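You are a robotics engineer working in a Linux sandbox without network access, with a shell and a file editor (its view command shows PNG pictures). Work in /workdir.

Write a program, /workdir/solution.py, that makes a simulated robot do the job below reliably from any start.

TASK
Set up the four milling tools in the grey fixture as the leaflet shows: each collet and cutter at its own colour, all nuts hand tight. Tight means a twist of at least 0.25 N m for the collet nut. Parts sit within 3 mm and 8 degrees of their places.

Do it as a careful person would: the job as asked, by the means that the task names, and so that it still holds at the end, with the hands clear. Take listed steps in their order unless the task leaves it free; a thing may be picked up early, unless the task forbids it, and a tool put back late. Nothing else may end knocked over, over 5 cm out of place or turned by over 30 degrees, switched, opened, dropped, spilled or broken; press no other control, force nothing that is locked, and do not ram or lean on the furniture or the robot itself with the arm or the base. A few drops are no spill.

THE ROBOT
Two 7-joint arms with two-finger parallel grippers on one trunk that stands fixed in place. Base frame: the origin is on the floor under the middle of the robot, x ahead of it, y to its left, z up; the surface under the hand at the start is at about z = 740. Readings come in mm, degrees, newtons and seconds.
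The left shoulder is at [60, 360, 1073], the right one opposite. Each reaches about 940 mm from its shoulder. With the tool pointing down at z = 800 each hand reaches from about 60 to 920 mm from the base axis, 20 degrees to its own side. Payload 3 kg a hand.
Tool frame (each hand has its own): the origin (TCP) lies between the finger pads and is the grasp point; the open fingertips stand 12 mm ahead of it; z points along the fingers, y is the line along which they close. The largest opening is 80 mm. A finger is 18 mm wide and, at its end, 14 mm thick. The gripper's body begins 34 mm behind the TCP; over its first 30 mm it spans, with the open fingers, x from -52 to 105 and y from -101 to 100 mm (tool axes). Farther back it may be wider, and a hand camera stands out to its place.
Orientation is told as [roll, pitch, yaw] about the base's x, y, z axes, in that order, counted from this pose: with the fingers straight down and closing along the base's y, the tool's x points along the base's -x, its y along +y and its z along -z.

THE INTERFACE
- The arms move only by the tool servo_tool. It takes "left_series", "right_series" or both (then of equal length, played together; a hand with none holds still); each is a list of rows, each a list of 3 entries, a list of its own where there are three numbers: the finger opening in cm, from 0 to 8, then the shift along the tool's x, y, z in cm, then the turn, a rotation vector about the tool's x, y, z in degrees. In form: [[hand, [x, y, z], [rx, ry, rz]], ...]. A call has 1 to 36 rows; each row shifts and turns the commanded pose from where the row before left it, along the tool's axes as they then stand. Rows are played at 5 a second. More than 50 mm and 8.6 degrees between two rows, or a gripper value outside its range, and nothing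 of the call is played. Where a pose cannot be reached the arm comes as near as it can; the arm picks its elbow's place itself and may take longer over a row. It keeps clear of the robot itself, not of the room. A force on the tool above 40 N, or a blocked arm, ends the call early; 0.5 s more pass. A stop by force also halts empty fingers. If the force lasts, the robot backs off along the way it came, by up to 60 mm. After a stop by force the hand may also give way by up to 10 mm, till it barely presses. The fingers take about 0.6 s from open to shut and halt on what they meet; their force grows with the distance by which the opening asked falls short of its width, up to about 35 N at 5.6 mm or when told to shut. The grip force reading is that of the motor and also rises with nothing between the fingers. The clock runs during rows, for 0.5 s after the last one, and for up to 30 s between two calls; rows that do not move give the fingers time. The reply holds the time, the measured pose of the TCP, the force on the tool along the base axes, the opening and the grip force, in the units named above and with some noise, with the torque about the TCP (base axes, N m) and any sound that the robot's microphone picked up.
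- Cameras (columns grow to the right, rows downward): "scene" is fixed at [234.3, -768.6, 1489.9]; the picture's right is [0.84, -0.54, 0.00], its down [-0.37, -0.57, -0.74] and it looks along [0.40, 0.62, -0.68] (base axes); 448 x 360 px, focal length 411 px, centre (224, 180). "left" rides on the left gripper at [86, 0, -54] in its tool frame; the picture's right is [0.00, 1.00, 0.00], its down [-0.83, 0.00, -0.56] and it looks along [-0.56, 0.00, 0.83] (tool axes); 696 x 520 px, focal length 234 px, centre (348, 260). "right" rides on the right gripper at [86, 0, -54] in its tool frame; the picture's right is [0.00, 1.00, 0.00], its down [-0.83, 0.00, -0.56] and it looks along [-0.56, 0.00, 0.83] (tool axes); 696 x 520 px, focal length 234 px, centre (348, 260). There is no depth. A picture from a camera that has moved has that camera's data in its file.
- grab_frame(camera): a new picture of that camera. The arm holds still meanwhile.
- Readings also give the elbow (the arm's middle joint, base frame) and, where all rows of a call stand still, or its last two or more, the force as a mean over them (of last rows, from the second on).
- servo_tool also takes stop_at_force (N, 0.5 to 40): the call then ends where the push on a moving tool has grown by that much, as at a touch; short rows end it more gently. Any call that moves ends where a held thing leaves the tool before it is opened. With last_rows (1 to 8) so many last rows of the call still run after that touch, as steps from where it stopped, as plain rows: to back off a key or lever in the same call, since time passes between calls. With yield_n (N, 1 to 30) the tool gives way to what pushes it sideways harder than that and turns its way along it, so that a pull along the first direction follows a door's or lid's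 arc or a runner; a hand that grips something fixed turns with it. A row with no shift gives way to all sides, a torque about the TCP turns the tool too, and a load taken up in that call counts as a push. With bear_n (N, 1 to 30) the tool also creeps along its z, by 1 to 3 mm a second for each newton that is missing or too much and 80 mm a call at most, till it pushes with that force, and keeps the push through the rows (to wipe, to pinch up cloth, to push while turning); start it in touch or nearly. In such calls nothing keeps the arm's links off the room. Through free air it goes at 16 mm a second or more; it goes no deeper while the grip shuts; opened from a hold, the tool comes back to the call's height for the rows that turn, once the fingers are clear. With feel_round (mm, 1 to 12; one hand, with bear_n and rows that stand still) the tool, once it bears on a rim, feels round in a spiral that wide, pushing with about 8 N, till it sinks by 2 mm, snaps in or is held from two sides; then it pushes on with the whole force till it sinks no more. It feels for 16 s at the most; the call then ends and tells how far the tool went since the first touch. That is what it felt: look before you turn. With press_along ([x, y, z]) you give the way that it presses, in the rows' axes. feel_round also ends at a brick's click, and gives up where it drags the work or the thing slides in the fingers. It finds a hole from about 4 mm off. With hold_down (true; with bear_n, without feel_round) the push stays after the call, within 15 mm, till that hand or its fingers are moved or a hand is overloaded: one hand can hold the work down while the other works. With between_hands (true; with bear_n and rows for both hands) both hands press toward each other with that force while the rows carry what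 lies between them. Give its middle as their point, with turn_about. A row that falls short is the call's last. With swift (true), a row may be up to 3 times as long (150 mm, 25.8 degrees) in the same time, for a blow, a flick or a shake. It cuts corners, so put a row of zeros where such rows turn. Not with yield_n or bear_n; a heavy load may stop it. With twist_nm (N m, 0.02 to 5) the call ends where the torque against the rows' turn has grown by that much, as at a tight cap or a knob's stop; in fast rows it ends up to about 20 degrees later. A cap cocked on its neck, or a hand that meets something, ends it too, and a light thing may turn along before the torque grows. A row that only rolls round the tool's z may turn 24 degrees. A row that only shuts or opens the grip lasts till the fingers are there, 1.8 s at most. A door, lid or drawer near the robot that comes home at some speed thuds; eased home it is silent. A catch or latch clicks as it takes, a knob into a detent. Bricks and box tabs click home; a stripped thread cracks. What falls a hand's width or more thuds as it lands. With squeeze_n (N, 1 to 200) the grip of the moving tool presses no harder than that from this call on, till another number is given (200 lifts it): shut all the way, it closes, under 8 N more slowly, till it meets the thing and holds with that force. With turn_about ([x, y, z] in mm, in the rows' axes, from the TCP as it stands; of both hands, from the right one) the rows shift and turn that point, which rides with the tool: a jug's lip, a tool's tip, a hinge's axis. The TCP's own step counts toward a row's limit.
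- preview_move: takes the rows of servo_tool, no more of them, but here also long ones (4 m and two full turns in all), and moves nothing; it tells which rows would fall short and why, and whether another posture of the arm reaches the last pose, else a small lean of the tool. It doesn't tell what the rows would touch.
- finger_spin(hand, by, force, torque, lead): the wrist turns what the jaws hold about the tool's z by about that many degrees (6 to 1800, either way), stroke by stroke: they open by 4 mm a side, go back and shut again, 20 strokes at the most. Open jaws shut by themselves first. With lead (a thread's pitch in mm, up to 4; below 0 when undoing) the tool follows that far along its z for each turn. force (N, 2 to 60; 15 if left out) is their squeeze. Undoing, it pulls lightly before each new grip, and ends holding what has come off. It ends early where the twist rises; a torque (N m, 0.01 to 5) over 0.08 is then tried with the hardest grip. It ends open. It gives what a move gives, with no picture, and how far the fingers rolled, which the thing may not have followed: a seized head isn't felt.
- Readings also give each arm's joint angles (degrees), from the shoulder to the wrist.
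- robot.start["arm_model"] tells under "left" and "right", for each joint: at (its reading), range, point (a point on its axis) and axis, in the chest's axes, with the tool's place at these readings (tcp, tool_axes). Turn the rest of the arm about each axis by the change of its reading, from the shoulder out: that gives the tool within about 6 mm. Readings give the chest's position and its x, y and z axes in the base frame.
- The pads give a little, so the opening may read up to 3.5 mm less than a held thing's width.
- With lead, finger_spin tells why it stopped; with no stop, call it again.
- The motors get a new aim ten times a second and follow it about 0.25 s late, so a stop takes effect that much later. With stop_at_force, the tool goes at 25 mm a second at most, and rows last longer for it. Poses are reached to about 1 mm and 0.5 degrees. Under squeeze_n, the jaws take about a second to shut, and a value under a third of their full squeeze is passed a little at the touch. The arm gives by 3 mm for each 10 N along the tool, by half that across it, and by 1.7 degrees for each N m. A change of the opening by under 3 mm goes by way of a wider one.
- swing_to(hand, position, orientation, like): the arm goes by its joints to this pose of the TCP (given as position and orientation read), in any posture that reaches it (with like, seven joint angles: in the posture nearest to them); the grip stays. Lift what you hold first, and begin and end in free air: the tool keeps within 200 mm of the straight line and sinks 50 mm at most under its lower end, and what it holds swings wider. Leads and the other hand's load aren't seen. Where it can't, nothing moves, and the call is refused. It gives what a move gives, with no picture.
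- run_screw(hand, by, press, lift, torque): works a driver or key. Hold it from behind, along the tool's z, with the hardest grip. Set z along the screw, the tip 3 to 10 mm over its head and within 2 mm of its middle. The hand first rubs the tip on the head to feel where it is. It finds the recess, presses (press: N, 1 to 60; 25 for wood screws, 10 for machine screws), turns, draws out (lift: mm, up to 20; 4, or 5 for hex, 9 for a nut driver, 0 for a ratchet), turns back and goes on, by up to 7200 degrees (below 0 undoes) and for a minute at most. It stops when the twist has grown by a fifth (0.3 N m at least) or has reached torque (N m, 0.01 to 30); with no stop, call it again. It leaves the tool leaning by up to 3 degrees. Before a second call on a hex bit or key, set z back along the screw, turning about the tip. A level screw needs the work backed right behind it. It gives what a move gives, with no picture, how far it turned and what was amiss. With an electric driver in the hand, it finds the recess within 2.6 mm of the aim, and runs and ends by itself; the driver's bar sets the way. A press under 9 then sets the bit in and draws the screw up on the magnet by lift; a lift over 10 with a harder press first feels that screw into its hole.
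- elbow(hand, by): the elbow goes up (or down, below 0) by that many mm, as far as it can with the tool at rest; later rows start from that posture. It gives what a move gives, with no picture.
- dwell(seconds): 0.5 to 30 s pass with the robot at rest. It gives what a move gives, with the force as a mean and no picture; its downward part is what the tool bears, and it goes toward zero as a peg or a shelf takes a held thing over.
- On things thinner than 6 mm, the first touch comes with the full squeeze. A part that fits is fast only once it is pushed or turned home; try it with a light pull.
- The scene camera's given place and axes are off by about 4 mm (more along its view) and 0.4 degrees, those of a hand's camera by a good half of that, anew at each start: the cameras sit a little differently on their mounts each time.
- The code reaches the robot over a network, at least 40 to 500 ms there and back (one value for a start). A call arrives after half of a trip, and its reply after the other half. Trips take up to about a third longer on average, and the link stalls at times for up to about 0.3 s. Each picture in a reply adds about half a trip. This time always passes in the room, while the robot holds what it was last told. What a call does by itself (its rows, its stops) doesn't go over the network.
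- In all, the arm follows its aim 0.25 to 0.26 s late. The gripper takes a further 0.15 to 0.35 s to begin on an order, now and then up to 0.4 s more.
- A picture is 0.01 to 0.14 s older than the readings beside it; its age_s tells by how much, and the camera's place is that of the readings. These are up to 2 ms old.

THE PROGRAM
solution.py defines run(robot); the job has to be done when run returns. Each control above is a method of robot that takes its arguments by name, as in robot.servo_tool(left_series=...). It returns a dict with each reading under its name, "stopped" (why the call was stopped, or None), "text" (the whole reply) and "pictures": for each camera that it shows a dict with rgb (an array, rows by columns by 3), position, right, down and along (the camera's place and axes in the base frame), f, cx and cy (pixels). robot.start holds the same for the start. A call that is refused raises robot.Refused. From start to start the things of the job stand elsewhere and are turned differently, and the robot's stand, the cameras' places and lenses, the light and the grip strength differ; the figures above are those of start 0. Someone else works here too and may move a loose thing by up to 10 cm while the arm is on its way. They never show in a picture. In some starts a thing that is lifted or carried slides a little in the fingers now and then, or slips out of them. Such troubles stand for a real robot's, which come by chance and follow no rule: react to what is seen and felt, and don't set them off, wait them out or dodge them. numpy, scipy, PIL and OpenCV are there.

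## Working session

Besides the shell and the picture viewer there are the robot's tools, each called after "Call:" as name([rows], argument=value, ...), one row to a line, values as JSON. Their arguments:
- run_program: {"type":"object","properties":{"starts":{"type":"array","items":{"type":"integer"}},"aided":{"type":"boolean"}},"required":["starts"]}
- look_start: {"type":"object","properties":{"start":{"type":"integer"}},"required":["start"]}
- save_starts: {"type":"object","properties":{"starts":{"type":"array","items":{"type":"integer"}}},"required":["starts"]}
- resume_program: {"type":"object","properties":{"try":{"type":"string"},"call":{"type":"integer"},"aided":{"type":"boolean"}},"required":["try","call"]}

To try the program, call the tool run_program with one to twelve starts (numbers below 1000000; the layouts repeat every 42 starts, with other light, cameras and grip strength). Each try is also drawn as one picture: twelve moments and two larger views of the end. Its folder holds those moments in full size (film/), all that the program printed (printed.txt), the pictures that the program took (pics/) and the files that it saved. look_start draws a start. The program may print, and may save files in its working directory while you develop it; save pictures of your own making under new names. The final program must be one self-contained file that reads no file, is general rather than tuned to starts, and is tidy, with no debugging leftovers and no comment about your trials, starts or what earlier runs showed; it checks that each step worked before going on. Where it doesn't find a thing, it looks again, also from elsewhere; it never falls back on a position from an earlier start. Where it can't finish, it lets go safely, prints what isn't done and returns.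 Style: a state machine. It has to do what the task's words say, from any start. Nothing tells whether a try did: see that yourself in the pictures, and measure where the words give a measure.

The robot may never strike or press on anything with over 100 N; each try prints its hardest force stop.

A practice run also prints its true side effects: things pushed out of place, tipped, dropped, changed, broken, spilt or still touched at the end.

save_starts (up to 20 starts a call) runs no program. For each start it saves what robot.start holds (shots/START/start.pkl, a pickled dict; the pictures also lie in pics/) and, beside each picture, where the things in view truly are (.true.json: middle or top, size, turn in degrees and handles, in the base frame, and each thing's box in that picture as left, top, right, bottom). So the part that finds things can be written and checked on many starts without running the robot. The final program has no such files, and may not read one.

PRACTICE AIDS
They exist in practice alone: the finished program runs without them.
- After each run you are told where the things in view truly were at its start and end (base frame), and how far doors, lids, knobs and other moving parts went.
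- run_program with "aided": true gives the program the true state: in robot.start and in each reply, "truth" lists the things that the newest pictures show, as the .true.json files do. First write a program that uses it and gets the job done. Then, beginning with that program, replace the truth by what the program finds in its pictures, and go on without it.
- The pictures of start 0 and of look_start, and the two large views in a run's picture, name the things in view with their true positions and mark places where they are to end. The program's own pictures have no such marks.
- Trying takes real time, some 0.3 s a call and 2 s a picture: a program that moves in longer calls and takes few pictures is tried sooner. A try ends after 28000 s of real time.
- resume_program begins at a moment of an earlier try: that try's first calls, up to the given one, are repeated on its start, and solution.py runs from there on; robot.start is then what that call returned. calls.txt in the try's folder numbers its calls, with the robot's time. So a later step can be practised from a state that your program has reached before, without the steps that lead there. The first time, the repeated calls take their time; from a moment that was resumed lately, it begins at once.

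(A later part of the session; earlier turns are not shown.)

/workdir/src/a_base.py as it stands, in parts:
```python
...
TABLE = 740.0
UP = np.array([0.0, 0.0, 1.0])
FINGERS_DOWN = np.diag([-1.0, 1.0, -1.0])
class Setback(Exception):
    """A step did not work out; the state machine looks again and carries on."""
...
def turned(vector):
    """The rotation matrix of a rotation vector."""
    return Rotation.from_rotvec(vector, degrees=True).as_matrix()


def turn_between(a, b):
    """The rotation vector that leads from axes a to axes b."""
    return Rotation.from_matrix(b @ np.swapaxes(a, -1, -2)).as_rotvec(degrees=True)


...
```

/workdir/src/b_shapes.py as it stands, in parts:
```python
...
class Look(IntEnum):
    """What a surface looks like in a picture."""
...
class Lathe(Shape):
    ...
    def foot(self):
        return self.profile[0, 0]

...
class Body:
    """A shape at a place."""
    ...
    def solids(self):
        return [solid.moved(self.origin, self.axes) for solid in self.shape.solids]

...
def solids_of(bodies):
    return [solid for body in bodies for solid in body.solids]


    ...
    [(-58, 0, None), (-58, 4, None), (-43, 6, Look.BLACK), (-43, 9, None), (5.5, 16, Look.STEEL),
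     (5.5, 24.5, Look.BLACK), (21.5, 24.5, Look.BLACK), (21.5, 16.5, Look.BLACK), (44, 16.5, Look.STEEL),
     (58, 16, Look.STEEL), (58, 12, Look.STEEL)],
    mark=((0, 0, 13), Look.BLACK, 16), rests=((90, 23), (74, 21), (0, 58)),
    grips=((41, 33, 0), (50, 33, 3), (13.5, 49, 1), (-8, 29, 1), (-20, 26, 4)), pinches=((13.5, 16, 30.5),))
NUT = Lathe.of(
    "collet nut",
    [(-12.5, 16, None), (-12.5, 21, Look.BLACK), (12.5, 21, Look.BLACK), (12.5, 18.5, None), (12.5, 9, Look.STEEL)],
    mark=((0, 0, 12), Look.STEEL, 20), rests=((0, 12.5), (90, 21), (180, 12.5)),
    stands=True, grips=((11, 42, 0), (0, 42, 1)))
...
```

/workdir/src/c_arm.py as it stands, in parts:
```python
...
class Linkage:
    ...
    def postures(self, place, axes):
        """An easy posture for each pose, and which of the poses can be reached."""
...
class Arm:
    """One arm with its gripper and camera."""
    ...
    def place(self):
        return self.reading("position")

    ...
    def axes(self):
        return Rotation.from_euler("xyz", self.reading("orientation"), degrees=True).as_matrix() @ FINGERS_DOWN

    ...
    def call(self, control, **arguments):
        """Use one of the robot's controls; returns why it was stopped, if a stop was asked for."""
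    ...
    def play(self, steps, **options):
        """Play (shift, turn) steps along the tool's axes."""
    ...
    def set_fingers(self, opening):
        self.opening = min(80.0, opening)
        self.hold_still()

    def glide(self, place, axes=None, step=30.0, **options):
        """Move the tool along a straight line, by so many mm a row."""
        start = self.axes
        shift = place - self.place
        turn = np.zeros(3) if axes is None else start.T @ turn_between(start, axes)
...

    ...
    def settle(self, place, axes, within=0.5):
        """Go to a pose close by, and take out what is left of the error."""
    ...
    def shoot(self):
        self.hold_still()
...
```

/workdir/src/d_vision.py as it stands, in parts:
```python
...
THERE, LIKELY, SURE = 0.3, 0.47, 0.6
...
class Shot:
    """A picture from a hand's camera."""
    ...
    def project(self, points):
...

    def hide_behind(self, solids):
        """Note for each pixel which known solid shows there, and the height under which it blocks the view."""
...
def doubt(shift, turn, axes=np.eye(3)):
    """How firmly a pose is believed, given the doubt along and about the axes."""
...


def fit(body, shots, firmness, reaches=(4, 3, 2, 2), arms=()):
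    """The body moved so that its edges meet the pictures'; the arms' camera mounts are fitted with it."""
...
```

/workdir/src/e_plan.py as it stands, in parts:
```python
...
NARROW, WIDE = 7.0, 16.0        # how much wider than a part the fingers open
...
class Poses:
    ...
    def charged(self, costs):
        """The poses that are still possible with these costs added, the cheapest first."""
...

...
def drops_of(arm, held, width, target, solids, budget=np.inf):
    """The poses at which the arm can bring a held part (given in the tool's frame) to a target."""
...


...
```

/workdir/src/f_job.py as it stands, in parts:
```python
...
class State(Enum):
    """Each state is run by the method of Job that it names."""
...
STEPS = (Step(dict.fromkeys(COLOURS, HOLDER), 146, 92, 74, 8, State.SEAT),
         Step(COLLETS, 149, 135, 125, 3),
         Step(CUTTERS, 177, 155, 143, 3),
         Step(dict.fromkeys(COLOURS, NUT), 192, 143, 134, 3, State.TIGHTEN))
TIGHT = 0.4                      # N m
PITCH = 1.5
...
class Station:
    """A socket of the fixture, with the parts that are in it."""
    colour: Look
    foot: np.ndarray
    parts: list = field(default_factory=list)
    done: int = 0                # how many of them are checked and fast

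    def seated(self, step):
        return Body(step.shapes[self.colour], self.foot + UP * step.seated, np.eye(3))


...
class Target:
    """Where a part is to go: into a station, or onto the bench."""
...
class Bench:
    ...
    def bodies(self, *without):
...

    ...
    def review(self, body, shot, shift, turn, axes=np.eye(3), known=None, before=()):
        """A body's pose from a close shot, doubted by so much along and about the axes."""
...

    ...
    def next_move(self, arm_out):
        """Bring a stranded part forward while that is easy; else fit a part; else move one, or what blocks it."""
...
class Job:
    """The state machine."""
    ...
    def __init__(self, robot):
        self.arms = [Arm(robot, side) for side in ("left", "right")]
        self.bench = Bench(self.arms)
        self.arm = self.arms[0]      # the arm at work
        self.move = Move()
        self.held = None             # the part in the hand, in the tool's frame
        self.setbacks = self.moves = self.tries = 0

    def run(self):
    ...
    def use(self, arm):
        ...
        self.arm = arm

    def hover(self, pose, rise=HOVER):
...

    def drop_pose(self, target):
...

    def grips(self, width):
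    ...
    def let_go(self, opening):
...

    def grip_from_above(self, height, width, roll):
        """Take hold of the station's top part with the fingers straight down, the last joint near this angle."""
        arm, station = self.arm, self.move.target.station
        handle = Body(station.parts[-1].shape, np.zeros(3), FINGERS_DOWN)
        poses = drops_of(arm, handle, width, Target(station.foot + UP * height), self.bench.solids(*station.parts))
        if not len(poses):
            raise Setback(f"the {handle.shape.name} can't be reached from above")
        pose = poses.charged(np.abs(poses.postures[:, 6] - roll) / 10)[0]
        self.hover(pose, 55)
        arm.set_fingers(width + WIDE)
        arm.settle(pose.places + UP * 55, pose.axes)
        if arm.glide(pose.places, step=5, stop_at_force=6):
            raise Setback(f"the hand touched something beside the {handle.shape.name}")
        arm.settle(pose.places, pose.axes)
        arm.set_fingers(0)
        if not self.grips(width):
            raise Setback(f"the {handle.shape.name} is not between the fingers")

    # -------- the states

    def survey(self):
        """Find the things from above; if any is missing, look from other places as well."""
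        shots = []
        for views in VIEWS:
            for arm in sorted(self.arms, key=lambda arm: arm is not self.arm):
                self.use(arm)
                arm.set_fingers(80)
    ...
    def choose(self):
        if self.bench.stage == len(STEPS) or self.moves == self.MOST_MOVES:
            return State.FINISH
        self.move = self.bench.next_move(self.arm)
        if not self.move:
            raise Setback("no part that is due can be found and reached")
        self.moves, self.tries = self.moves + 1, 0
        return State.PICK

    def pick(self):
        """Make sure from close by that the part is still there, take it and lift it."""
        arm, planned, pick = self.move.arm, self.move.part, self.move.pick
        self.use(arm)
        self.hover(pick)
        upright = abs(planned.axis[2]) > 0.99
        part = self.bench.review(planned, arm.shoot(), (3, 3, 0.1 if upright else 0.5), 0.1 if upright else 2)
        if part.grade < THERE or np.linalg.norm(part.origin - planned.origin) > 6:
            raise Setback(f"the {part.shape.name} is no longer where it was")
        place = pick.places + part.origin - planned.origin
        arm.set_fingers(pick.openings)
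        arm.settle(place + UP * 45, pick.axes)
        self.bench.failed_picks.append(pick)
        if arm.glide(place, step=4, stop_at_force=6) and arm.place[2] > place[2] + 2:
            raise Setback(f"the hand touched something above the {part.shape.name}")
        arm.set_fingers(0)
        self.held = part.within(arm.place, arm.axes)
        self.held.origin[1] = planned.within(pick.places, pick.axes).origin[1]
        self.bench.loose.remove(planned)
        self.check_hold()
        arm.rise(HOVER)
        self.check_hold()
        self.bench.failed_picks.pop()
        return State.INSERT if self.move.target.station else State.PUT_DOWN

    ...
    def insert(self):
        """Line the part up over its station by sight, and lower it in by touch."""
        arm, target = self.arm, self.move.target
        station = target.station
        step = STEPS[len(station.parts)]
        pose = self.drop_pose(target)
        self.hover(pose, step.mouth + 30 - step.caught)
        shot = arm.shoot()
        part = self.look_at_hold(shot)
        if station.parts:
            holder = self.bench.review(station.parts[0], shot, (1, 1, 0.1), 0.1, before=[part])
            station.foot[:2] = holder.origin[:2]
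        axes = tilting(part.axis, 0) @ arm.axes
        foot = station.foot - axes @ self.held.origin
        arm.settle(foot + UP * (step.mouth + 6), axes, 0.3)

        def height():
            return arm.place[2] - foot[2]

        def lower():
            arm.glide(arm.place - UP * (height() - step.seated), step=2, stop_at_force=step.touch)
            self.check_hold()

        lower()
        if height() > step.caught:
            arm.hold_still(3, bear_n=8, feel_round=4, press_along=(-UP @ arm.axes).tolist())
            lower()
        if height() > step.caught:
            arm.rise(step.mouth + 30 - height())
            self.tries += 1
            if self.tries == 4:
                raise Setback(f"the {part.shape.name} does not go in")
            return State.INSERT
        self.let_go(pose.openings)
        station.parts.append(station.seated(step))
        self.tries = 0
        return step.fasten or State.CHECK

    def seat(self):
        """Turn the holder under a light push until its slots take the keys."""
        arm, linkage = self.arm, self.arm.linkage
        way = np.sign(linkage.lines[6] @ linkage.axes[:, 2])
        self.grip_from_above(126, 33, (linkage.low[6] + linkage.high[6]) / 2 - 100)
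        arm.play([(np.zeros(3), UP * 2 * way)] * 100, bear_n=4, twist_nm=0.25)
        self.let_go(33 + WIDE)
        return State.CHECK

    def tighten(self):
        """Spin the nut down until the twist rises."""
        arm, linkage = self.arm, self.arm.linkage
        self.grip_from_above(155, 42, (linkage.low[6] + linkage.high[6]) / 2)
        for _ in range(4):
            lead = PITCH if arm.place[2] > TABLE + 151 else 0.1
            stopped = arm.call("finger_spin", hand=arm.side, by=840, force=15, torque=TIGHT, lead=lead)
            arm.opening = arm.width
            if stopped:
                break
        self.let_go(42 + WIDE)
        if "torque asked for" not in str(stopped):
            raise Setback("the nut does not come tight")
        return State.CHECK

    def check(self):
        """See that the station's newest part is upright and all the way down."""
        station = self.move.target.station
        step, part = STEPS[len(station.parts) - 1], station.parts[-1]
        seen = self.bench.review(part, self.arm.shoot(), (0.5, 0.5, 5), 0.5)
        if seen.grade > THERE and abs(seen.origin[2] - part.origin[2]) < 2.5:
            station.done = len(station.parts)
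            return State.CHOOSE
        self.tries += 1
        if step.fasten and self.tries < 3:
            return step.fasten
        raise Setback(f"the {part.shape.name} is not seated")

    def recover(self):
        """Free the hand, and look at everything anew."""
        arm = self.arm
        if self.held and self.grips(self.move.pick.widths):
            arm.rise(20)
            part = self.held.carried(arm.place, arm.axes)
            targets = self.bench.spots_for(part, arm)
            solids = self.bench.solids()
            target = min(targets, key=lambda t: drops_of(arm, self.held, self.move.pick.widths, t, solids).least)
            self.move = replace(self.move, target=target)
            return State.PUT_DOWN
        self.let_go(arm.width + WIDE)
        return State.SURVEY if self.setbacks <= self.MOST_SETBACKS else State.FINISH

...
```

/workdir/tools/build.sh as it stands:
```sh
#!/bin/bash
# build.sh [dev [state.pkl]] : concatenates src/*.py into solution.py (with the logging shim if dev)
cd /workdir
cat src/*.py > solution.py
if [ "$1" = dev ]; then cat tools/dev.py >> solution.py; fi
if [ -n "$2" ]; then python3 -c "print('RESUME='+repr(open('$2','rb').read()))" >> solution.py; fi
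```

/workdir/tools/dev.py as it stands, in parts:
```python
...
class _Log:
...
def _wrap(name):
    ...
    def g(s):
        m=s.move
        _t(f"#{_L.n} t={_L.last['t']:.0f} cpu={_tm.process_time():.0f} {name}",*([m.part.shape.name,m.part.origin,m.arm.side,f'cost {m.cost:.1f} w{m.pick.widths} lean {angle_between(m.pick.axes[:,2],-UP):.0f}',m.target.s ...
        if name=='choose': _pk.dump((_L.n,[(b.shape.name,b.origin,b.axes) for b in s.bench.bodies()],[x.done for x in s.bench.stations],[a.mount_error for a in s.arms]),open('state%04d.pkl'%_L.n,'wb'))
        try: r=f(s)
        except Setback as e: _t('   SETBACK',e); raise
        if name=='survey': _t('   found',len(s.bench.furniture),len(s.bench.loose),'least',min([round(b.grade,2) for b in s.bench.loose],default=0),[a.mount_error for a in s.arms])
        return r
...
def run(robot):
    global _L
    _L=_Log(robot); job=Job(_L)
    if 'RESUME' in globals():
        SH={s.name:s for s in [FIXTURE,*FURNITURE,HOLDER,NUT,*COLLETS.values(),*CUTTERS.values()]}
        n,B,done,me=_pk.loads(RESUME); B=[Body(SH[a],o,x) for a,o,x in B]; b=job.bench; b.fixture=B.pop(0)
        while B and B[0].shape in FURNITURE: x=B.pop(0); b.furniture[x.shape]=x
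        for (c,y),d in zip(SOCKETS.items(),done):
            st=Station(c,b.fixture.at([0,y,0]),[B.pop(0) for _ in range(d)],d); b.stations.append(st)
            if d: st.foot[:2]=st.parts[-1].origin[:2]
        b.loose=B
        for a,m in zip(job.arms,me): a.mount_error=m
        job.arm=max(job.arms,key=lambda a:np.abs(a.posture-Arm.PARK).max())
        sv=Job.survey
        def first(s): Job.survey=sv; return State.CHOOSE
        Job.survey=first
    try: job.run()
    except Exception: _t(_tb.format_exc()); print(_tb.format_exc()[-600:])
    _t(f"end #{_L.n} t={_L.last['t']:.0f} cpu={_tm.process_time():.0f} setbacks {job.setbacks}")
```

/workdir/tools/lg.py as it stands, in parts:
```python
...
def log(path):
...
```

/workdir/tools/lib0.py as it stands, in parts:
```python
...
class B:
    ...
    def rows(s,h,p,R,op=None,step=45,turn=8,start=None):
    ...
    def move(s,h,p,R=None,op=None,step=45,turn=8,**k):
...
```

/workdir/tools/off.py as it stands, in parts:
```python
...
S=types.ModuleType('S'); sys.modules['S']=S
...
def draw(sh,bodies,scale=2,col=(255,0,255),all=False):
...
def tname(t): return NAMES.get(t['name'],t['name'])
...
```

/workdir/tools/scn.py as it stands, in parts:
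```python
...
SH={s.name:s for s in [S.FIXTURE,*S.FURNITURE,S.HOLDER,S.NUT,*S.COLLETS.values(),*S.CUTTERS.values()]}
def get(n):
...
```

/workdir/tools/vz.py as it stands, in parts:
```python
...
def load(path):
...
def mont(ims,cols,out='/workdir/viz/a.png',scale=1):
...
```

```bash
cd /workdir; head -70 runs/012_start0/trace.txt | cut -c1-220; tail -1 runs/012_start0/trace.txt
```

```text
#0 t=0 cpu=0 survey
   found 3 16 least 0.6 [array([-0.6,  0.2,  1.3, -0.2,  0. ,  0.3]), array([ 1.7, -1. ,  2.2, -0.2, -0. ,  0.1])]
#54 t=68 cpu=19 choose
#54 t=68 cpu=28 pick collet nut [758.5 -88.8 752.3] right cost 4.9 w42 lean 10 aside
   see #58 collet nut g=0.63 moved [-1.2 -0.7 -0.4] 0.0 err [-0.7 -1.5 -0. ] tilt 0.0/0
   SETBACK the collet nut is not in the hand
#65 t=108 cpu=28 recover
#67 t=111 cpu=28 survey
   found 3 16 least 0.59 [array([-0.6,  0.2,  1.3, -0.2,  0. ,  0.3]), array([ 1.7, -1. ,  2.2, -0.2, -0. ,  0.1])]
#120 t=182 cpu=44 choose
#120 t=182 cpu=52 pick collet nut [820.9 -75.2 752.3] right cost 2.3 w42 lean 10 aside
   see #127 collet nut g=0.60 moved [-0.7 -0.1 -0.2] 0.1 err [ 0.2 -0.3  0.1] tilt 0.1/0
#133 t=225 cpu=52 put_down
#142 t=239 cpu=53 choose
#142 t=239 cpu=66 pick tool holder [420.9  85.7 762.8] right cost 2.9 w33 lean 40 BLUE
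   see #148 tool holder g=0.61 moved [ 0.1 -1.5 -1. ] 0.8 err [-0.  -0.8 -1.2] tilt 90.9/90
#156 t=271 cpu=66 insert
   see #161 tool holder g=0.59 moved [-0.1  0.  -1.4] 0.8 err [-0.5  0.9 -0.5] tilt 0.8/1
#169 t=295 cpu=66 seat
      #176 servo_ ['twist_nm'] stopped in row 3 (right hand): the torque grew by the amount asked; th z 866.0 F [1.1, -0.7, 1.3] w 30.9 
#178 t=309 cpu=67 check
   see #180 tool holder g=0.50 moved [-1.4  0.1 -2.9] 0.6 err [-1.2 -0.4 -2.9] tilt 0.6/0
#180 t=310 cpu=67 seat
      #189 servo_ ['twist_nm'] stopped in row 2 (right hand): the torque grew by the amount asked; th z 866.1 F [0.7, 1.7, -0.1] w 30.8 
#191 t=324 cpu=67 check
   see #193 tool holder g=0.49 moved [-1.8 -0.2 -3.1] 0.2 err [-1.6 -0.7 -3.1] tilt 0.2/0
#193 t=325 cpu=67 seat
      #202 servo_ ['twist_nm'] stopped in row 2 (right hand): the torque grew by the amount asked; th z 866.4 F [0.3, 1.0, 0.1] w 30.5 
#204 t=338 cpu=67 check
   see #206 tool holder g=0.49 moved [-1.1 -0.3 -2.9] 1.0 err [-0.9 -0.7 -2.9] tilt 1.0/0
   SETBACK the tool holder is not seated
#206 t=339 cpu=67 recover
#208 t=343 cpu=67 survey
   found 3 15 least 0.6 [array([-0.6,  0.2,  1.3, -0.2,  0. ,  0.3]), array([ 1.7, -1. ,  2.2, -0.2, -0. ,  0.1])]
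#260 t=411 cpu=80 choose
#260 t=411 cpu=95 pick tool holder [739.7 403.  763.2] left cost 4.5 w33 lean 40 RED
   see #265 tool holder g=0.63 moved [-0.1  0.4 -1. ] 1.1 err [ 0.7  1.4 -0.7] tilt 91.1/90
#273 t=454 cpu=95 insert
   see #279 tool holder g=0.62 moved [-1.4 -1.  -0.4] 2.2 err [-1.5 -0.1  0.4] tilt 2.4/4
      #285 servo_ ['stop_at_force'] stopped in row 4 (left hand): the force on the tool changed by as much z 862.8 F [-0.3, 1.1, -3.3] w 31.6 
#287 t=478 cpu=95 seat
      #298 servo_ ['twist_nm'] stopped in row 25 (left hand): the torque grew by the amount asked; th z 859.7 F [-1.1, 0.3, 0.4] w 30.5 
#300 t=500 cpu=95 check
   see #302 tool holder g=0.48 moved [-0.3  0.1 -1.3] 0.9 err [ 0.1 -0.2 -1.3] tilt 0.9/0
#302 t=500 cpu=95 choose
#302 t=500 cpu=105 pick tool holder [579.7  24.6 759.5] left cost 2.3 w33 lean 27 aside
   see #306 tool holder g=0.63 moved [-1.6  1.9 -1.5] 0.5 err [-0.9  1.5 -3. ] tilt 74.8/74
#314 t=526 cpu=105 put_down
#322 t=539 cpu=106 choose
#322 t=539 cpu=111 pick tool holder [468.8  57.5 758.7] left cost 2.0 w33 lean 34 YELLOW
   see #328 tool holder g=0.60 moved [ 1.6  0.4 -0.9] 1.0 err [ 1.4  0.9 -3.2] tilt 75.2/74
#335 t=562 cpu=111 insert
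   see #341 tool holder g=0.55 moved [-0.7  0.2 -0.4] 0.2 err [2.7 0.6 0.4] tilt 0.4/1
      #347 servo_ ['stop_at_force'] stopped in row 3 (left hand): the force on the tool changed by as much z 863.5 F [-0.3, -0.2, -4.2] w 31.7 
#349 t=585 cpu=111 seat
      #357 servo_ ['twist_nm'] None z 866.6 F [-0.9, 0.4, 2.9] w 31.3 
      #358 servo_ ['twist_nm'] None z 866.6 F [-1.3, -0.2, 3.3] w 31.1 
      #359 servo_ ['twist_nm'] None z 866.6 F [-2.5, -1.0, 4.9] w 31.1 
#361 t=624 cpu=111 check
   see #363 tool holder g=0.56 moved [2.  0.7 5.8] 0.4 err [ 1.3  1.1 -1.2] tilt 0.4/0
#363 t=625 cpu=111 seat
      #372 servo_ ['twist_nm'] stopped in row 33 (left hand): the torque grew by the amount asked; th z 858.4 F [-0.5, -0.5, -0.3] w 31.5 
#374 t=649 cpu=112 check
   see #376 tool holder g=0.50 moved [-1.  -0.5 -2. ] 0.7 err [-0.6 -0.1 -2. ] tilt 0.7/0
#376 t=650 cpu=112 choose
#376 t=650 cpu=115 pick tool holder [804.5  25.1 762.2] left cost 4.1 w29 lean 22 aside
   see #381 tool holder g=0.65 moved [ 0.2  0.9 -1.1] 0.9 err [ 0.7  1.  -1.9] tilt 91.1/90
#389 t=673 cpu=115 put_down
#397 t=686 cpu=115 choose
#397 t=686 cpu=124 pick tool holder [463.8  64.5 760.2] left cost 4.4 w33 lean 42 GREEN
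end #1078 t=1830 cpu=368 setbacks 15
```

```bash
cd /workdir; sed -n 71,100p runs/012_start0/trace.txt | cut -c1-200; cat > /tmp/f.py <<'E'
import sys; sys.path.insert(0,'/workdir/tools')
from lg import *
L=log(sys.argv[1])
for i in range(int(sys.argv[2]),int(sys.argv[3])):
    n,k,r=L[i]
    if n=='grab_frame': print(i,'shot'); continue
    if 'refused' in r: print(i,r); continue
    h=k.get('hand') or ('left' if 'left_series' in k else 'right')
    print(i,n[:5],len(k.get(h+'_series',[])),{a:b for a,b in k.items() if a in('stop_at_force','bear_n','feel_round')},r['t'],r[h+'_position'],r[h+'_orientation'],'F',r[h+'_contact_force'],'T',r[h+'_torque'],'w',r[h+'_gripper_width'],*[l for l in r['text'].split('\n') if not l.startswith(('left_','right_','chest','t:','left joints','right joints'))][:2])
E
python3 /tmp/f.py runs/012_start0 55 68;  python3 /tmp/f.py runs/012_start0 342 374
```

```text
   see #403 tool holder g=0.66 moved [-0.8  0.7 -0.5] 0.3 err [ 1.   1.2 -3.3] tilt 92.1/90
#411 t=715 cpu=124 insert
   see #417 tool holder g=0.57 moved [-0.3  0.2  0.1] 2.7 err [ 1.6 -0.1 -0.1] tilt 2.4/4
      #423 servo_ ['stop_at_force'] stopped in row 4 (left hand): the force on the tool changed by as much z 865.6 F [-0.9, 0.6, -3.5] w 31.6 
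#425 t=741 cpu=124 seat
   SETBACK the tool holder can't be reached from above
#425 t=741 cpu=124 recover
#427 t=744 cpu=124 survey
   found 3 12 least 0.59 [array([-0.6,  0.2,  1.3, -0.2,  0. ,  0.3]), array([ 1.7, -1. ,  2.2, -0.2, -0. ,  0.1])]
#479 t=810 cpu=138 choose
   SETBACK no part that is due can be found and reached
#479 t=810 cpu=147 recover
#481 t=834 cpu=147 survey
   found 3 12 least 0.6 [array([-0.6,  0.2,  1.3, -0.2,  0. ,  0.3]), array([ 1.7, -1. ,  2.2, -0.2, -0. ,  0.1])]
#533 t=906 cpu=161 choose
   SETBACK no part that is due can be found and reached
#533 t=906 cpu=168 recover
#535 t=929 cpu=168 survey
   found 3 12 least 0.6 [array([-0.6,  0.2,  1.3, -0.2,  0. ,  0.3]), array([ 1.7, -1. ,  2.2, -0.2, -0. ,  0.1])]
#588 t=996 cpu=179 choose
   SETBACK no part that is due can be found and reached
#588 t=996 cpu=187 recover
#590 t=1015 cpu=187 survey
   found 3 12 least 0.6 [array([-0.6,  0.2,  1.3, -0.2,  0. ,  0.3]), array([ 1.7, -1. ,  2.2, -0.2, -0. ,  0.1])]
#642 t=1084 cpu=200 choose
   SETBACK no part that is due can be found and reached
#642 t=1084 cpu=209 recover
#644 t=1108 cpu=209 survey
   found 3 12 least 0.6 [array([-0.6,  0.2,  1.3, -0.2,  0. ,  0.3]), array([ 1.7, -1. ,  2.2, -0.2, -0. ,  0.1])]
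#696 t=1174 cpu=219 choose
55 swing 0 {} 96.8 [758.5, -88.7, 858.5] [0.0, -10.0, 170.2] F [-0.2, -1.3, -0.3] T [0.0, -0.01, 0.0] w 80.0
56 servo 2 {} 97.8 [757.4, -88.3, 832.9] [0.0, -10.0, 169.7] F [-1.0, 0.6, 0.1] T [-0.01, -0.03, -0.02] w 80.0
57 servo 1 {} 98.7 [757.5, -88.4, 833.0] [-0.1, -9.9, 169.7] F [-0.1, -0.3, 0.3] T [0.0, 0.01, 0.0] w 80.0
58 shot
59 servo 1 {} 100.2 [757.5, -88.3, 833.1] [-0.1, -9.9, 169.7] F [-0.1, -0.1, 0.8] T [0.0, 0.0, 0.03] w 58.0
60 servo 2 {} 101.3 [757.7, -90.4, 808.5] [0.0, -10.1, 170.2] F [0.3, -1.0, 0.9] T [0.02, -0.04, 0.0] w 58.0
61 servo 1 {} 102.2 [758.3, -89.3, 807.8] [0.0, -10.1, 170.2] F [-0.5, 0.1, -0.9] T [0.01, -0.01, 0.0] w 58.0
62 servo 1 {} 103.0 [757.8, -89.0, 807.8] [0.0, -10.1, 169.7] F [-0.1, -0.1, -0.7] T [-0.05, 0.0, -0.07] w 58.0
63 servo 1 {} 103.9 [756.5, -90.3, 807.5] [0.2, -9.6, 170.1] F [-0.5, 0.2, -0.4] T [-0.04, -0.02, 0.0] w 58.0
64 servo 12 {'stop_at_force': 6} 106.9 [757.2, -88.9, 762.7] [0.1, -9.8, 170.0] F [0.4, 0.2, -0.1] T [-0.01, -0.02, 0.01] w 58.0
65 servo 1 {} 108.4 [757.4, -89.3, 762.8] [0.1, -9.7, 170.0] F [0.5, 0.2, 0.0] T [-0.03, -0.01, 0.02] w 0.3
66 servo 1 {} 109.6 [757.4, -89.3, 762.8] [0.1, -9.7, 170.0] F [-1.1, 0.5, 0.3] T [0.01, 0.02, 0.01] w 16.1
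67 servo 5 {} 111.3 [758.0, -88.7, 832.2] [0.1, -9.7, 170.0] F [0.3, -0.2, -0.4] T [0.02, 0.0, 0.03] w 16.1
342 servo 2 {} 570.4 [680.7, -77.0, 933.4] [-0.7, -41.2, 10.5] F [-0.6, 0.1, -4.5] T [-0.01, -0.03, -0.03] w 31.7
343 servo 1 {} 571.2 [681.0, -75.1, 934.1] [-0.7, -41.2, 10.4] F [0.8, 0.1, -3.7] T [0.02, 0.02, 0.02] w 31.7
344 servo 1 {} 572.1 [680.6, -75.7, 933.5] [0.3, -41.2, 9.8] F [1.2, -0.6, -5.1] T [0.04, -0.03, -0.02] w 31.7
345 servo 1 {} 573.1 [680.0, -75.6, 934.9] [-0.3, -41.2, 9.9] F [0.5, 0.2, -4.5] T [-0.01, 0.02, 0.04] w 31.7
346 servo 36 {'stop_at_force': 8} 580.9 [681.5, -76.0, 863.8] [-0.4, -41.2, 9.9] F [-0.7, -0.1, -4.8] T [0.02, -0.02, -0.02] w 31.7
347 servo 4 {'stop_at_force': 8} 582.2 [681.4, -75.7, 863.5] [-0.4, -41.1, 9.9] F [-0.3, -0.2, -4.2] T [-0.04, -0.03, -0.05] w 31.7 stopped in row 3 (left hand): the force on the tool changed by as much as was asked; the commanded pose now lies on the row's line, as far along as the tool got
348 servo 1 {} 583.5 [681.4, -75.8, 863.6] [-0.4, -41.2, 9.9] F [0.6, 0.2, -0.4] T [0.04, -0.03, 0.01] w 49.5
349 servo 5 {} 585.1 [681.4, -75.5, 932.7] [-0.3, -41.1, 9.8] F [0.1, 0.6, 0.0] T [-0.05, 0.01, 0.0] w 49.5
350 swing 0 {} 588.8 [697.1, -66.1, 920.8] [24.2, 6.3, -80.3] F [0.4, -0.5, 0.7] T [0.02, 0.01, 0.04] w 49.5
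351 swing 0 {} 592.3 [680.5, -75.8, 921.1] [0.2, 0.1, 179.8] F [0.2, -0.1, 0.4] T [-0.02, 0.01, -0.01] w 49.5
352 servo 1 {} 593.2 [680.4, -75.7, 920.9] [0.2, 0.1, 179.9] F [0.3, 0.6, 0.3] T [0.01, -0.02, 0.01] w 49.5
353 servo 11 {'stop_at_force': 6} 596.0 [680.8, -76.1, 865.4] [0.2, 0.0, 179.9] F [0.0, 0.1, 1.0] T [-0.02, 0.0, 0.03] w 49.5
354 servo 1 {} 596.9 [680.1, -75.6, 866.6] [0.2, 0.1, 179.9] F [0.5, -0.7, 0.0] T [0.0, 0.03, -0.02] w 49.5
355 servo 1 {} 597.7 [680.4, -76.0, 866.3] [-0.5, -0.1, 179.9] F [-0.5, -0.2, -0.4] T [0.04, -0.03, 0.0] w 49.5
356 servo 1 {} 599.5 [680.1, -76.1, 866.5] [-0.3, -0.1, -179.7] F [-1.5, -0.3, 0.6] T [-0.12, 0.02, -0.01] w 31.3
357 servo 36 {'bear_n': 4} 607.3 [679.4, -75.6, 866.6] [0.0, 0.0, -107.7] F [-0.9, 0.4, 2.9] T [-0.04, 0.0, -0.08] w 31.3
358 servo 36 {'bear_n': 4} 615.1 [679.4, -75.8, 866.6] [0.0, 0.2, -35.8] F [-1.3, -0.2, 3.3] T [0.09, 0.03, 0.03] w 31.1
359 servo 28 {'bear_n': 4} 621.4 [679.5, -76.2, 866.6] [0.2, -0.1, 19.9] F [-2.5, -1.0, 4.9] T [-0.24, 0.07, -0.03] w 31.1
360 servo 1 {} 622.7 [679.6, -75.9, 865.1] [0.2, -0.1, 20.4] F [0.7, -0.4, 0.1] T [-0.01, -0.02, 0.03] w 49.3
361 servo 5 {} 624.3 [679.8, -76.5, 934.6] [0.2, -0.1, 20.4] F [-0.2, -0.4, -0.3] T [0.01, -0.01, -0.01] w 49.3
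362 servo 1 {} 625.2 [679.8, -76.5, 934.8] [0.2, -0.1, 20.4] F [-0.6, -0.8, -0.8] T [0.02, 0.04, 0.0] w 49.3
363 shot
364 swing 0 {} 628.6 [678.2, -72.1, 916.6] [-0.9, 1.4, -79.7] F [0.4, -0.8, -0.2] T [0.01, -0.01, 0.03] w 49.3
365 swing 0 {} 631.7 [680.2, -75.5, 921.6] [0.0, -0.1, -179.9] F [-0.1, 0.1, 0.6] T [0.02, 0.03, 0.03] w 49.3
366 servo 1 {} 632.6 [680.0, -75.8, 921.1] [0.0, -0.1, -179.8] F [0.1, -0.2, -0.3] T [0.02, 0.0, -0.05] w 49.3
367 servo 12 {'stop_at_force': 6} 635.6 [679.8, -74.9, 865.8] [0.0, -0.1, -179.8] F [0.9, 0.0, 0.7] T [0.03, 0.02, -0.03] w 49.3
368 servo 1 {} 636.5 [680.8, -75.6, 866.7] [0.0, -0.1, 179.7] F [0.6, -0.9, -1.1] T [0.01, 0.0, 0.02] w 49.3
369 servo 1 {} 637.3 [679.8, -76.7, 866.5] [0.2, 0.2, -179.9] F [-0.4, 0.3, -0.1] T [0.02, 0.01, 0.02] w 49.3
370 servo 1 {} 638.1 [680.3, -75.9, 865.6] [0.1, 0.1, -179.9] F [0.2, -0.4, 0.8] T [0.01, 0.02, 0.01] w 49.3
371 servo 1 {} 639.4 [680.5, -76.0, 865.3] [-0.1, -0.2, -179.9] F [-0.4, 0.1, 0.8] T [0.06, -0.01, 0.0] w 31.5
372 servo 36 {'bear_n': 4} 646.5 [679.8, -75.0, 858.4] [-0.1, 0.1, -118.5] F [-0.5, -0.5, -0.3] T [-0.03, -0.01, 0.03] w 31.5 stopped in row 33 (left hand): the torque grew by the amount asked; the commanded pose is now the measured one
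373 servo 1 {} 647.5 [680.0, -75.1, 861.0] [-0.1, 0.1, -118.5] F [0.1, -0.2, -0.4] T [-0.01, -0.03, 0.02] w 49.8
```

```bash
cd /workdir; cat > /tmp/g.py <<'E'
import sys; sys.path.insert(0,'/workdir/tools')
from off import *
from scipy.spatial.transform import Rotation as Rot
L=log(sys.argv[1]); cmd={}; rows=[]; prev={}
for i,(n,k,r) in enumerate(L):
    if n in('grab_frame','start') or 'refused' in r: continue
    h=k.get('hand') or ('left' if 'left_series' in k else 'right')
    m=np.array(r[h+'_position']); Rm=Rot.from_euler('xyz',r[h+'_orientation'],degrees=True).as_matrix()@S.FINGERS_DOWN
    if n=='swing_to':
        cmd[h]=(np.array(k['position']),Rot.from_euler('xyz',k['orientation'],degrees=True).as_matrix()@S.FINGERS_DOWN); prev[h]=m-cmd[h][0]; rows.append((i,'swing',0,prev[h],prev[h]*0,m*0)); continue
    if n!='servo_tool' or r['stopped'] or 'bear_n' in k or h not in cmd: cmd.pop(h,None); continue
    p,Rc=cmd[h]; p0=p.copy()
    for o,s,t in k[h+'_series']: p=p+Rc@np.array(s)*10; Rc=Rc@S.turned(t)
    cmd[h]=(p,Rc); d=np.linalg.norm(p-p0)
    if d>0: rows.append((i,'servo',d,m-p,prev[h],p-p0,len(k[h+'_series']),S.turn_between(Rc,Rm)))
    prev[h]=m-p
for r in rows:
    if r[1]=='servo' and 120<r[0]<200: print(r[0],r[6],'step',r[5],'res',r[3],r[7])
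sv=[r for r in rows if r[1]=='servo']
for nm,sel in (('short',[r for r in sv if r[2]<4]),('long',[r for r in sv if r[2]>=4])):
    E=np.array([r[3] for r in sel]); P=np.array([r[4] for r in sel]); print(nm,len(E),'sd',E.std(0),'mean',E.mean(0),'corr prev',[round(np.corrcoef(E[:,j],P[:,j])[0,1],2) for j in range(3)],'sd diff',(E-P).std(0))
E=np.array([r[3] for r in rows if r[1]=='swing']); print('swing',E.std(0),E.mean(0))
E
python3 /tmp/g.py runs/012_start0
```

```text
125 2 step [  0.6   -0.27 -25.48] res [0.14 0.27 0.36] [0.07 0.12 0.02]
129 2 step [ -1.28   0.11 -25.2 ] res [-0.18 -0.73 -0.34] [ 0.08 -0.    0.  ]
130 1 step [0.2  0.81 0.8 ] res [ 0.02 -0.54 -0.34] [0.15 0.09 0.02]
131 12 step [ -0.13  -0.31 -45.  ] res [-1.16  0.06 -0.24] [0.22 0.03 0.02]
133 5 step [-0.11  0.18 70.  ] res [-0.55 -2.02 -1.24] [0.15 0.09 0.02]
134 2 step [-0.07  0.12 46.59] res [-0.37 -2.44 -0.14] [0.15 0.09 0.02]
137 4 step [ -0.13   0.42 -75.7 ] res [-1.6  -0.28 -0.49] [-0.05 -0.19 -0.01]
138 14 step [ -0.13   0.04 -40.31] res [ 0.23 -0.22  1.52] [-0.05 -0.19 -0.01]
140 5 step [ 0.23 -0.06 70.  ] res [-1.   -0.66  1.32] [-0.05 -0.19 -0.01]
143 2 step [ 0.16 -0.04 48.72] res [-1.76 -0.51  0.8 ] [-0.05 -0.19 -0.01]
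146 3 step [  0.47   0.33 -50.48] res [ 0.36 -0.42 -0.73] [ 0.18 -0.19 -0.03]
150 2 step [ -0.67  -1.42 -25.08] res [-0.17 -0.39  0.65] [-0.21 -0.06 -0.05]
151 1 step [ 0.52  0.02 -1.09] res [0.01 0.19 0.44] [-0.11 -0.19 -0.  ]
152 1 step [-0.18 -0.59  0.21] res [-0.22 -0.33  0.13] [-0.02 -0.32  0.05]
153 1 step [0.22 0.51 0.31] res [-0.24 -0.04  0.72] [-0.07  0.14  0.02]
154 12 step [  0.13  -0.23 -45.59] res [-0.37 -0.01 -1.5 ] [-0.06  0.06  0.06]
156 5 step [-0.08 -0.07 70.  ] res [-1.09  0.06 -1.8 ] [-0.37  0.06  0.12]
157 1 step [-0.03 -0.16 24.89] res [-1.07 -0.29 -1.68] [-0.13 -0.03 -0.01]
162 2 step [  0.24  -0.78 -20.48] res [ 0.09 -0.84  0.44] [ 0.03 -0.13  0.1 ]
163 1 step [-0.61  1.15 -0.58] res [-0.4  -0.78  0.71] [ 0.19  0.03 -0.04]
164 1 step [ 0.49 -0.05 -0.28] res [-0.09  0.07  0.19] [ 0.14 -0.24 -0.13]
165 1 step [-0.31 -0.85  0.52] res [-0.18  0.02 -0.03] [-0.1   0.24 -0.18]
166 36 step [  0.3    0.12 -71.8 ] res [-0.98  2.3   0.27] [-0.1   0.24 -0.18]
167 3 step [ 0.02  0.01 -5.98] res [-0.51  2.39  0.75] [-0.2   0.11 -0.24]
169 5 step [-0.14 -0.24 70.  ] res [-1.97  1.33 -0.75] [-0.2   0.18 -0.26]
172 12 step [  0.28   0.13 -55.1 ] res [ 0.05  0.34 -0.61] [ 0.   0.  -0.1]
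173 1 step [-0.32 -0.47  0.7 ] res [ 0.37  0.72 -0.31] [ 0.   0.  -0.2]
174 1 step [-0.32 -0.37 -0.3 ] res [ 0.49  0.39 -0.51] [0.  0.  0.1]
183 11 step [  0.18   0.03 -54.9 ] res [-0.55 -0.56  0.29] [ 0.   0.  -0.2]
184 1 step [ 0.38  0.53 -0.4 ] res [-0.13 -0.49  0.69] [0.  0.  0.1]
185 1 step [-0.42 -0.07 -0.4 ] res [-0.31  0.38 -0.31] [ 0.   0.  -0.2]
186 1 step [ 0.18 -0.87  1.  ] res [ 0.11 -0.54 -0.31] [0.  0.  0.1]
187 1 step [-0.42  0.93  0.  ] res [-0.36 -0.87 -0.42] [ 0.   0.  -0.2]
196 11 step [  0.15  -0.03 -55.  ] res [ 0.77 -0.3   0.6 ] [ 0.06 -0.13 -0.2 ]
197 1 step [-0.93  0.32 -0.6 ] res [-0.31 -0.12  0.99] [ 0.12 -0.26  0.1 ]
198 1 step [ 1.07 -0.17 -0.4 ] res [-0.58 -0.45  0.49] [-0.26 -0.12 -0.1 ]
199 1 step [0.28 0.33 0.5 ] res [-0.16  0.02  0.09] [ 0.07  0.19 -0.3 ]
short 54 sd [0.45 0.45 0.49] mean [-0.13 -0.15  0.03] corr prev [np.float64(0.52), np.float64(0.53), np.float64(0.43)] sd diff [0.46 0.48 0.56]
long 83 sd [0.69 0.81 0.84] mean [-0.25 -0.1  -0.16] corr prev [np.float64(0.08), np.float64(0.47), np.float64(0.4)] sd diff [0.84 0.74 0.82]
swing [0.34 0.57 0.34] [-0.02  0.03  0.02]
```

```bash
cd /workdir; cat > tools/rv.py <<'E'
# replays the close looks of a run
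from scn import *
import pickle
from dataclasses import replace
from lg import log
def reviews(path):
    L=log(path); rb=R(L[0][2]); out=[]
    with open(path+'/reviews.pkl','rb') as f:
        while True:
            try: n,b,others,a,me=pickle.load(f)
            except EOFError: break
            _,k,r=L[n]; arm=S.Arm(rb,k['camera']); arm.mount_error=me; arm.reply=next(x[2] for x in L[n::-1] if 'left_position' in x[2])
            sh=S.Shot(arm,r['pictures'][k['camera']]); sh.rgb=r['pictures'][k['camera']]['rgb']; sh.truth=r.get('truth'); sh.n=n
            body=S.Body(SH[b[0]],*b[1:]); sh.others=[S.Body(SH[x],o,y) for x,o,y in others]; sh.hide_behind(S.solids_of(sh.others)); out.append((body,sh,a))
    return out
def crop(sh,bodies,half=70,scale=4,plain=False):
    im=draw(sh,[] if plain else bodies,scale); u,v=(sh.project(bodies[0].origin)[0]*scale).astype(int); h=half*scale
    im=cv2.copyMakeBorder(im,h,h,h,h,0); return im[max(v,0):v+2*h,max(u,0):u+2*h]
def true_of(b,sh):
    return min([t for t in sh.truth if tname(t)==b.shape.name],key=lambda t:np.linalg.norm(t['centre']-b.origin))
E
cat > /tmp/h.py <<'E'
import sys; sys.path.insert(0,'/workdir/tools')
from rv import *
V={sh.n:(b,sh,a) for b,sh,a in reviews('runs/012_start0')}
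ims=[]
for n in (180,302,381):
    b,sh,a=V[n]; t=true_of(b,sh); b=replace(b,origin=np.array(t['centre'],float)) if n==381 else b
    b=S.fit(b,[sh],S.doubt((1,1,.01),.01 if n<381 else (0.01,0.01,2)))
    sh.rgb=np.clip(255*(sh.rgb/255)**.6,0,255).astype(np.uint8)
    ims+=[crop(sh,[b],55,4,True),crop(sh,[b],55,4)]
mont(ims[::2]+ims[1::2],3)
E
python3 /tmp/h.py
```

```text
(no output)
```

View /workdir/viz/a.png

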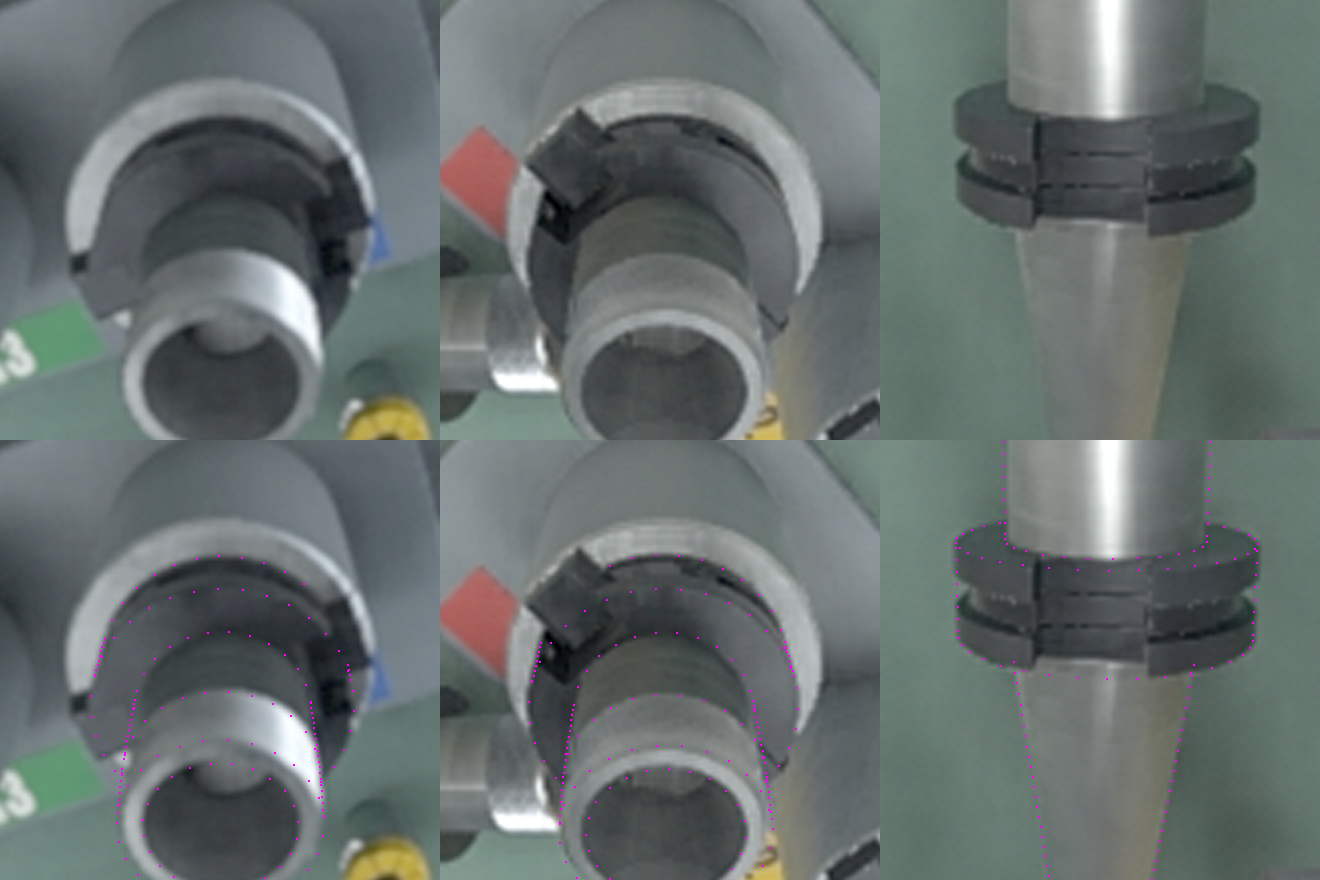

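```bash
cd /workdir; python3 - <<'E'
p='src/b_shapes.py'; s=open(p).read()
s=s.replace("(21.5, 16.5, Look.BLACK), (44, 16.5, Look.STEEL),\n     (58, 16, Look.STEEL)","(21.5, 16, Look.BLACK), (44, 16, Look.STEEL),\n     (58, 15.5, Look.STEEL)")
s=s.replace("((41, 33, 0), (50, 33, 3)","((41, 32, 0), (50, 32, 3)").replace("pinches=((13.5, 16, 30.5),)","pinches=((13.5, 16, 30),)")
open(p,'w').write(s)
p='src/f_job.py'; s=open(p).read()
s=s.replace("""    done: int = 0                # how many of them are checked and fast
""","""    done: int = 0                # how many of them are checked and fast
    tries: int = 0               # with the part at hand
""")
s=s.replace("""        self.held = None             # the part in the hand, in the tool's frame
        self.setbacks = self.moves = self.tries = 0""","""        self.station = None          # the station at work
        self.held = None             # the part in the hand, in the tool's frame
        self.setbacks = self.moves = 0""")
a=s.index('    def grip_from_above'); b=s.index('    # -------- the states')
s=s[:a]+'''    def go_above(self, height, width, roll):
        """Bring a hand, fingers straight down, over this height at the station; roll is its last joint from the middle."""
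        handle, target = Body(NUT, np.zeros(3), FINGERS_DOWN), Target(self.station.foot + UP * height)
        choices = {}
        for arm in self.arms:
            poses = drops_of(arm, handle, width, target, self.bench.solids(*self.station.parts))
            if len(poses):
                off = np.abs(poses.postures[:, 6] - arm.linkage.REST[6] - roll)
                choices[arm] = poses.charged(off / 10 + 2 * (arm is not self.arm))[0]
        if not choices:
            raise Setback(f"the {self.station.colour.name.lower()} socket can't be reached from above")
        self.use(min(choices, key=lambda arm: choices[arm].costs))
        self.hover(choices[self.arm], 55)
        return choices[self.arm]

    def grip_from_above(self, height, width, roll):
        pose, name = self.go_above(height, width, roll), self.station.parts[-1].shape.name
        self.arm.set_fingers(width + WIDE)
        if self.arm.glide(pose.places, pose.axes, step=5, stop_at_force=6):
            raise Setback(f"the hand touched something beside the {name}")
        self.arm.settle(pose.places, pose.axes)
        self.arm.set_fingers(0)
        if not self.grips(width):
            raise Setback(f"the {name} is not between the fingers")

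'''+s[b:]
s=s.replace('''            return State.FINISH
        self.move = self.bench.next_move(self.arm)
''','''            return State.FINISH
        for self.station in self.bench.stations:
            if len(self.station.parts) > self.station.done:
                return STEPS[self.station.done].fasten or State.CHECK
        self.move = self.bench.next_move(self.arm)
''')
s=s.replace("        self.moves, self.tries = self.moves + 1, 0\n","        self.moves, self.station = self.moves + 1, self.move.target.station\n")
s=s.replace("return State.INSERT if self.move.target.station else","return State.INSERT if self.station else")
s=s.replace('''        arm.settle(place + UP * 45, pick.axes)
''','''        arm.settle(place + UP * 45, pick.axes, 1.2)
''')
s=s.replace('''        arm, target = self.arm, self.move.target
        station = target.station
        step = STEPS[len(station.parts)]
        pose = self.drop_pose(target)''','''        arm, station = self.arm, self.station
        step = STEPS[station.done]
        pose = self.drop_pose(self.move.target)''')
s=s.replace("arm.settle(foot + UP * (step.mouth + 6), axes, 0.3)","arm.settle(foot + UP * (step.mouth + 4), axes)")
s=s.replace('''            self.tries += 1
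            if self.tries == 4:
''','''            station.tries += 1
            if station.tries % 4 == 0:
''')
s=s.replace('''        self.tries = 0
        return step.fasten''','''        station.tries = 0
        return step.fasten''')
a=s.index('    def seat(self)'); b=s.index('    def recover')
s=s[:a]+'''    def seat(self):
        """Turn the holder to and fro under a light push until its slots take the keys."""
        self.grip_from_above(126, 32, -100)
        arm, still = self.arm, (np.zeros(3), np.zeros(3))
        way, start = np.sign(arm.linkage.lines[6] @ arm.linkage.axes[:, 2]), arm.place[2]
        for sense in (1, 1, 1, -1, -1, -1):
            turns = [(np.zeros(3), UP * 2 * way * sense)] * 33
            if arm.play([still] * 3 + turns, bear_n=10, twist_nm=0.4) or arm.place[2] < start - 6:
                break
        self.let_go(32 + WIDE)
        return State.CHECK

    def tighten(self):
        """Spin the nut down until the twist rises."""
        self.grip_from_above(155, 42, 0)
        arm = self.arm
        for _ in range(4):
            lead = PITCH if arm.place[2] > TABLE + 151 else 0.1
            stopped = arm.call("finger_spin", hand=arm.side, by=840, force=15, torque=TIGHT, lead=lead)
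            if stopped:
                break
        self.let_go(42 + WIDE + NARROW)
        if "torque asked for" not in str(stopped):
            raise Setback("the nut does not come tight")
        return State.CHECK

    def check(self):
        """See that the station's newest part is upright and all the way down."""
        station = self.station
        step, part = STEPS[station.done], station.parts[-1]
        if station.tries or np.linalg.norm(self.arm.place[:2] - station.foot[:2]) > 30:
            self.go_above(155, 42, 70 * (-1) ** station.tries)
        seen = self.bench.review(part, self.arm.shoot(), (0.7, 0.7, 5), 1)
        if seen.grade > THERE and abs(seen.origin[2] - part.origin[2]) < 3:
            station.done, station.tries = station.done + 1, 0
            return State.CHOOSE
        station.tries += 1
        if station.tries < 4:
            return step.fasten or State.CHECK
        if part.shape is NUT:
            return State.FINISH
        station.parts.pop()
        station.tries = 0
        self.bench.loose.append(seen)
        raise Setback(f"the {part.shape.name} is not seated")

'''+s[b:]
open(p,'w').write(s)
p='tools/dev.py'; s=open(p).read()
s=s.replace("[x.done for x in s.bench.stations]","[(x.done,len(x.parts)) for x in s.bench.stations]")
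s=s.replace("for (c,y),d in zip","for (c,y),(d,np_) in zip").replace("for _ in range(d)],d)","for _ in range(np_)],d)")
s=s.replace("_L=_Log(robot); job=Job(_L)","_L=_Log(robot); job=Job(_L); Job.MOST_SETBACKS=4")
open(p,'w').write(s)
E
tools/build.sh dev
```

```text
(no output)
```

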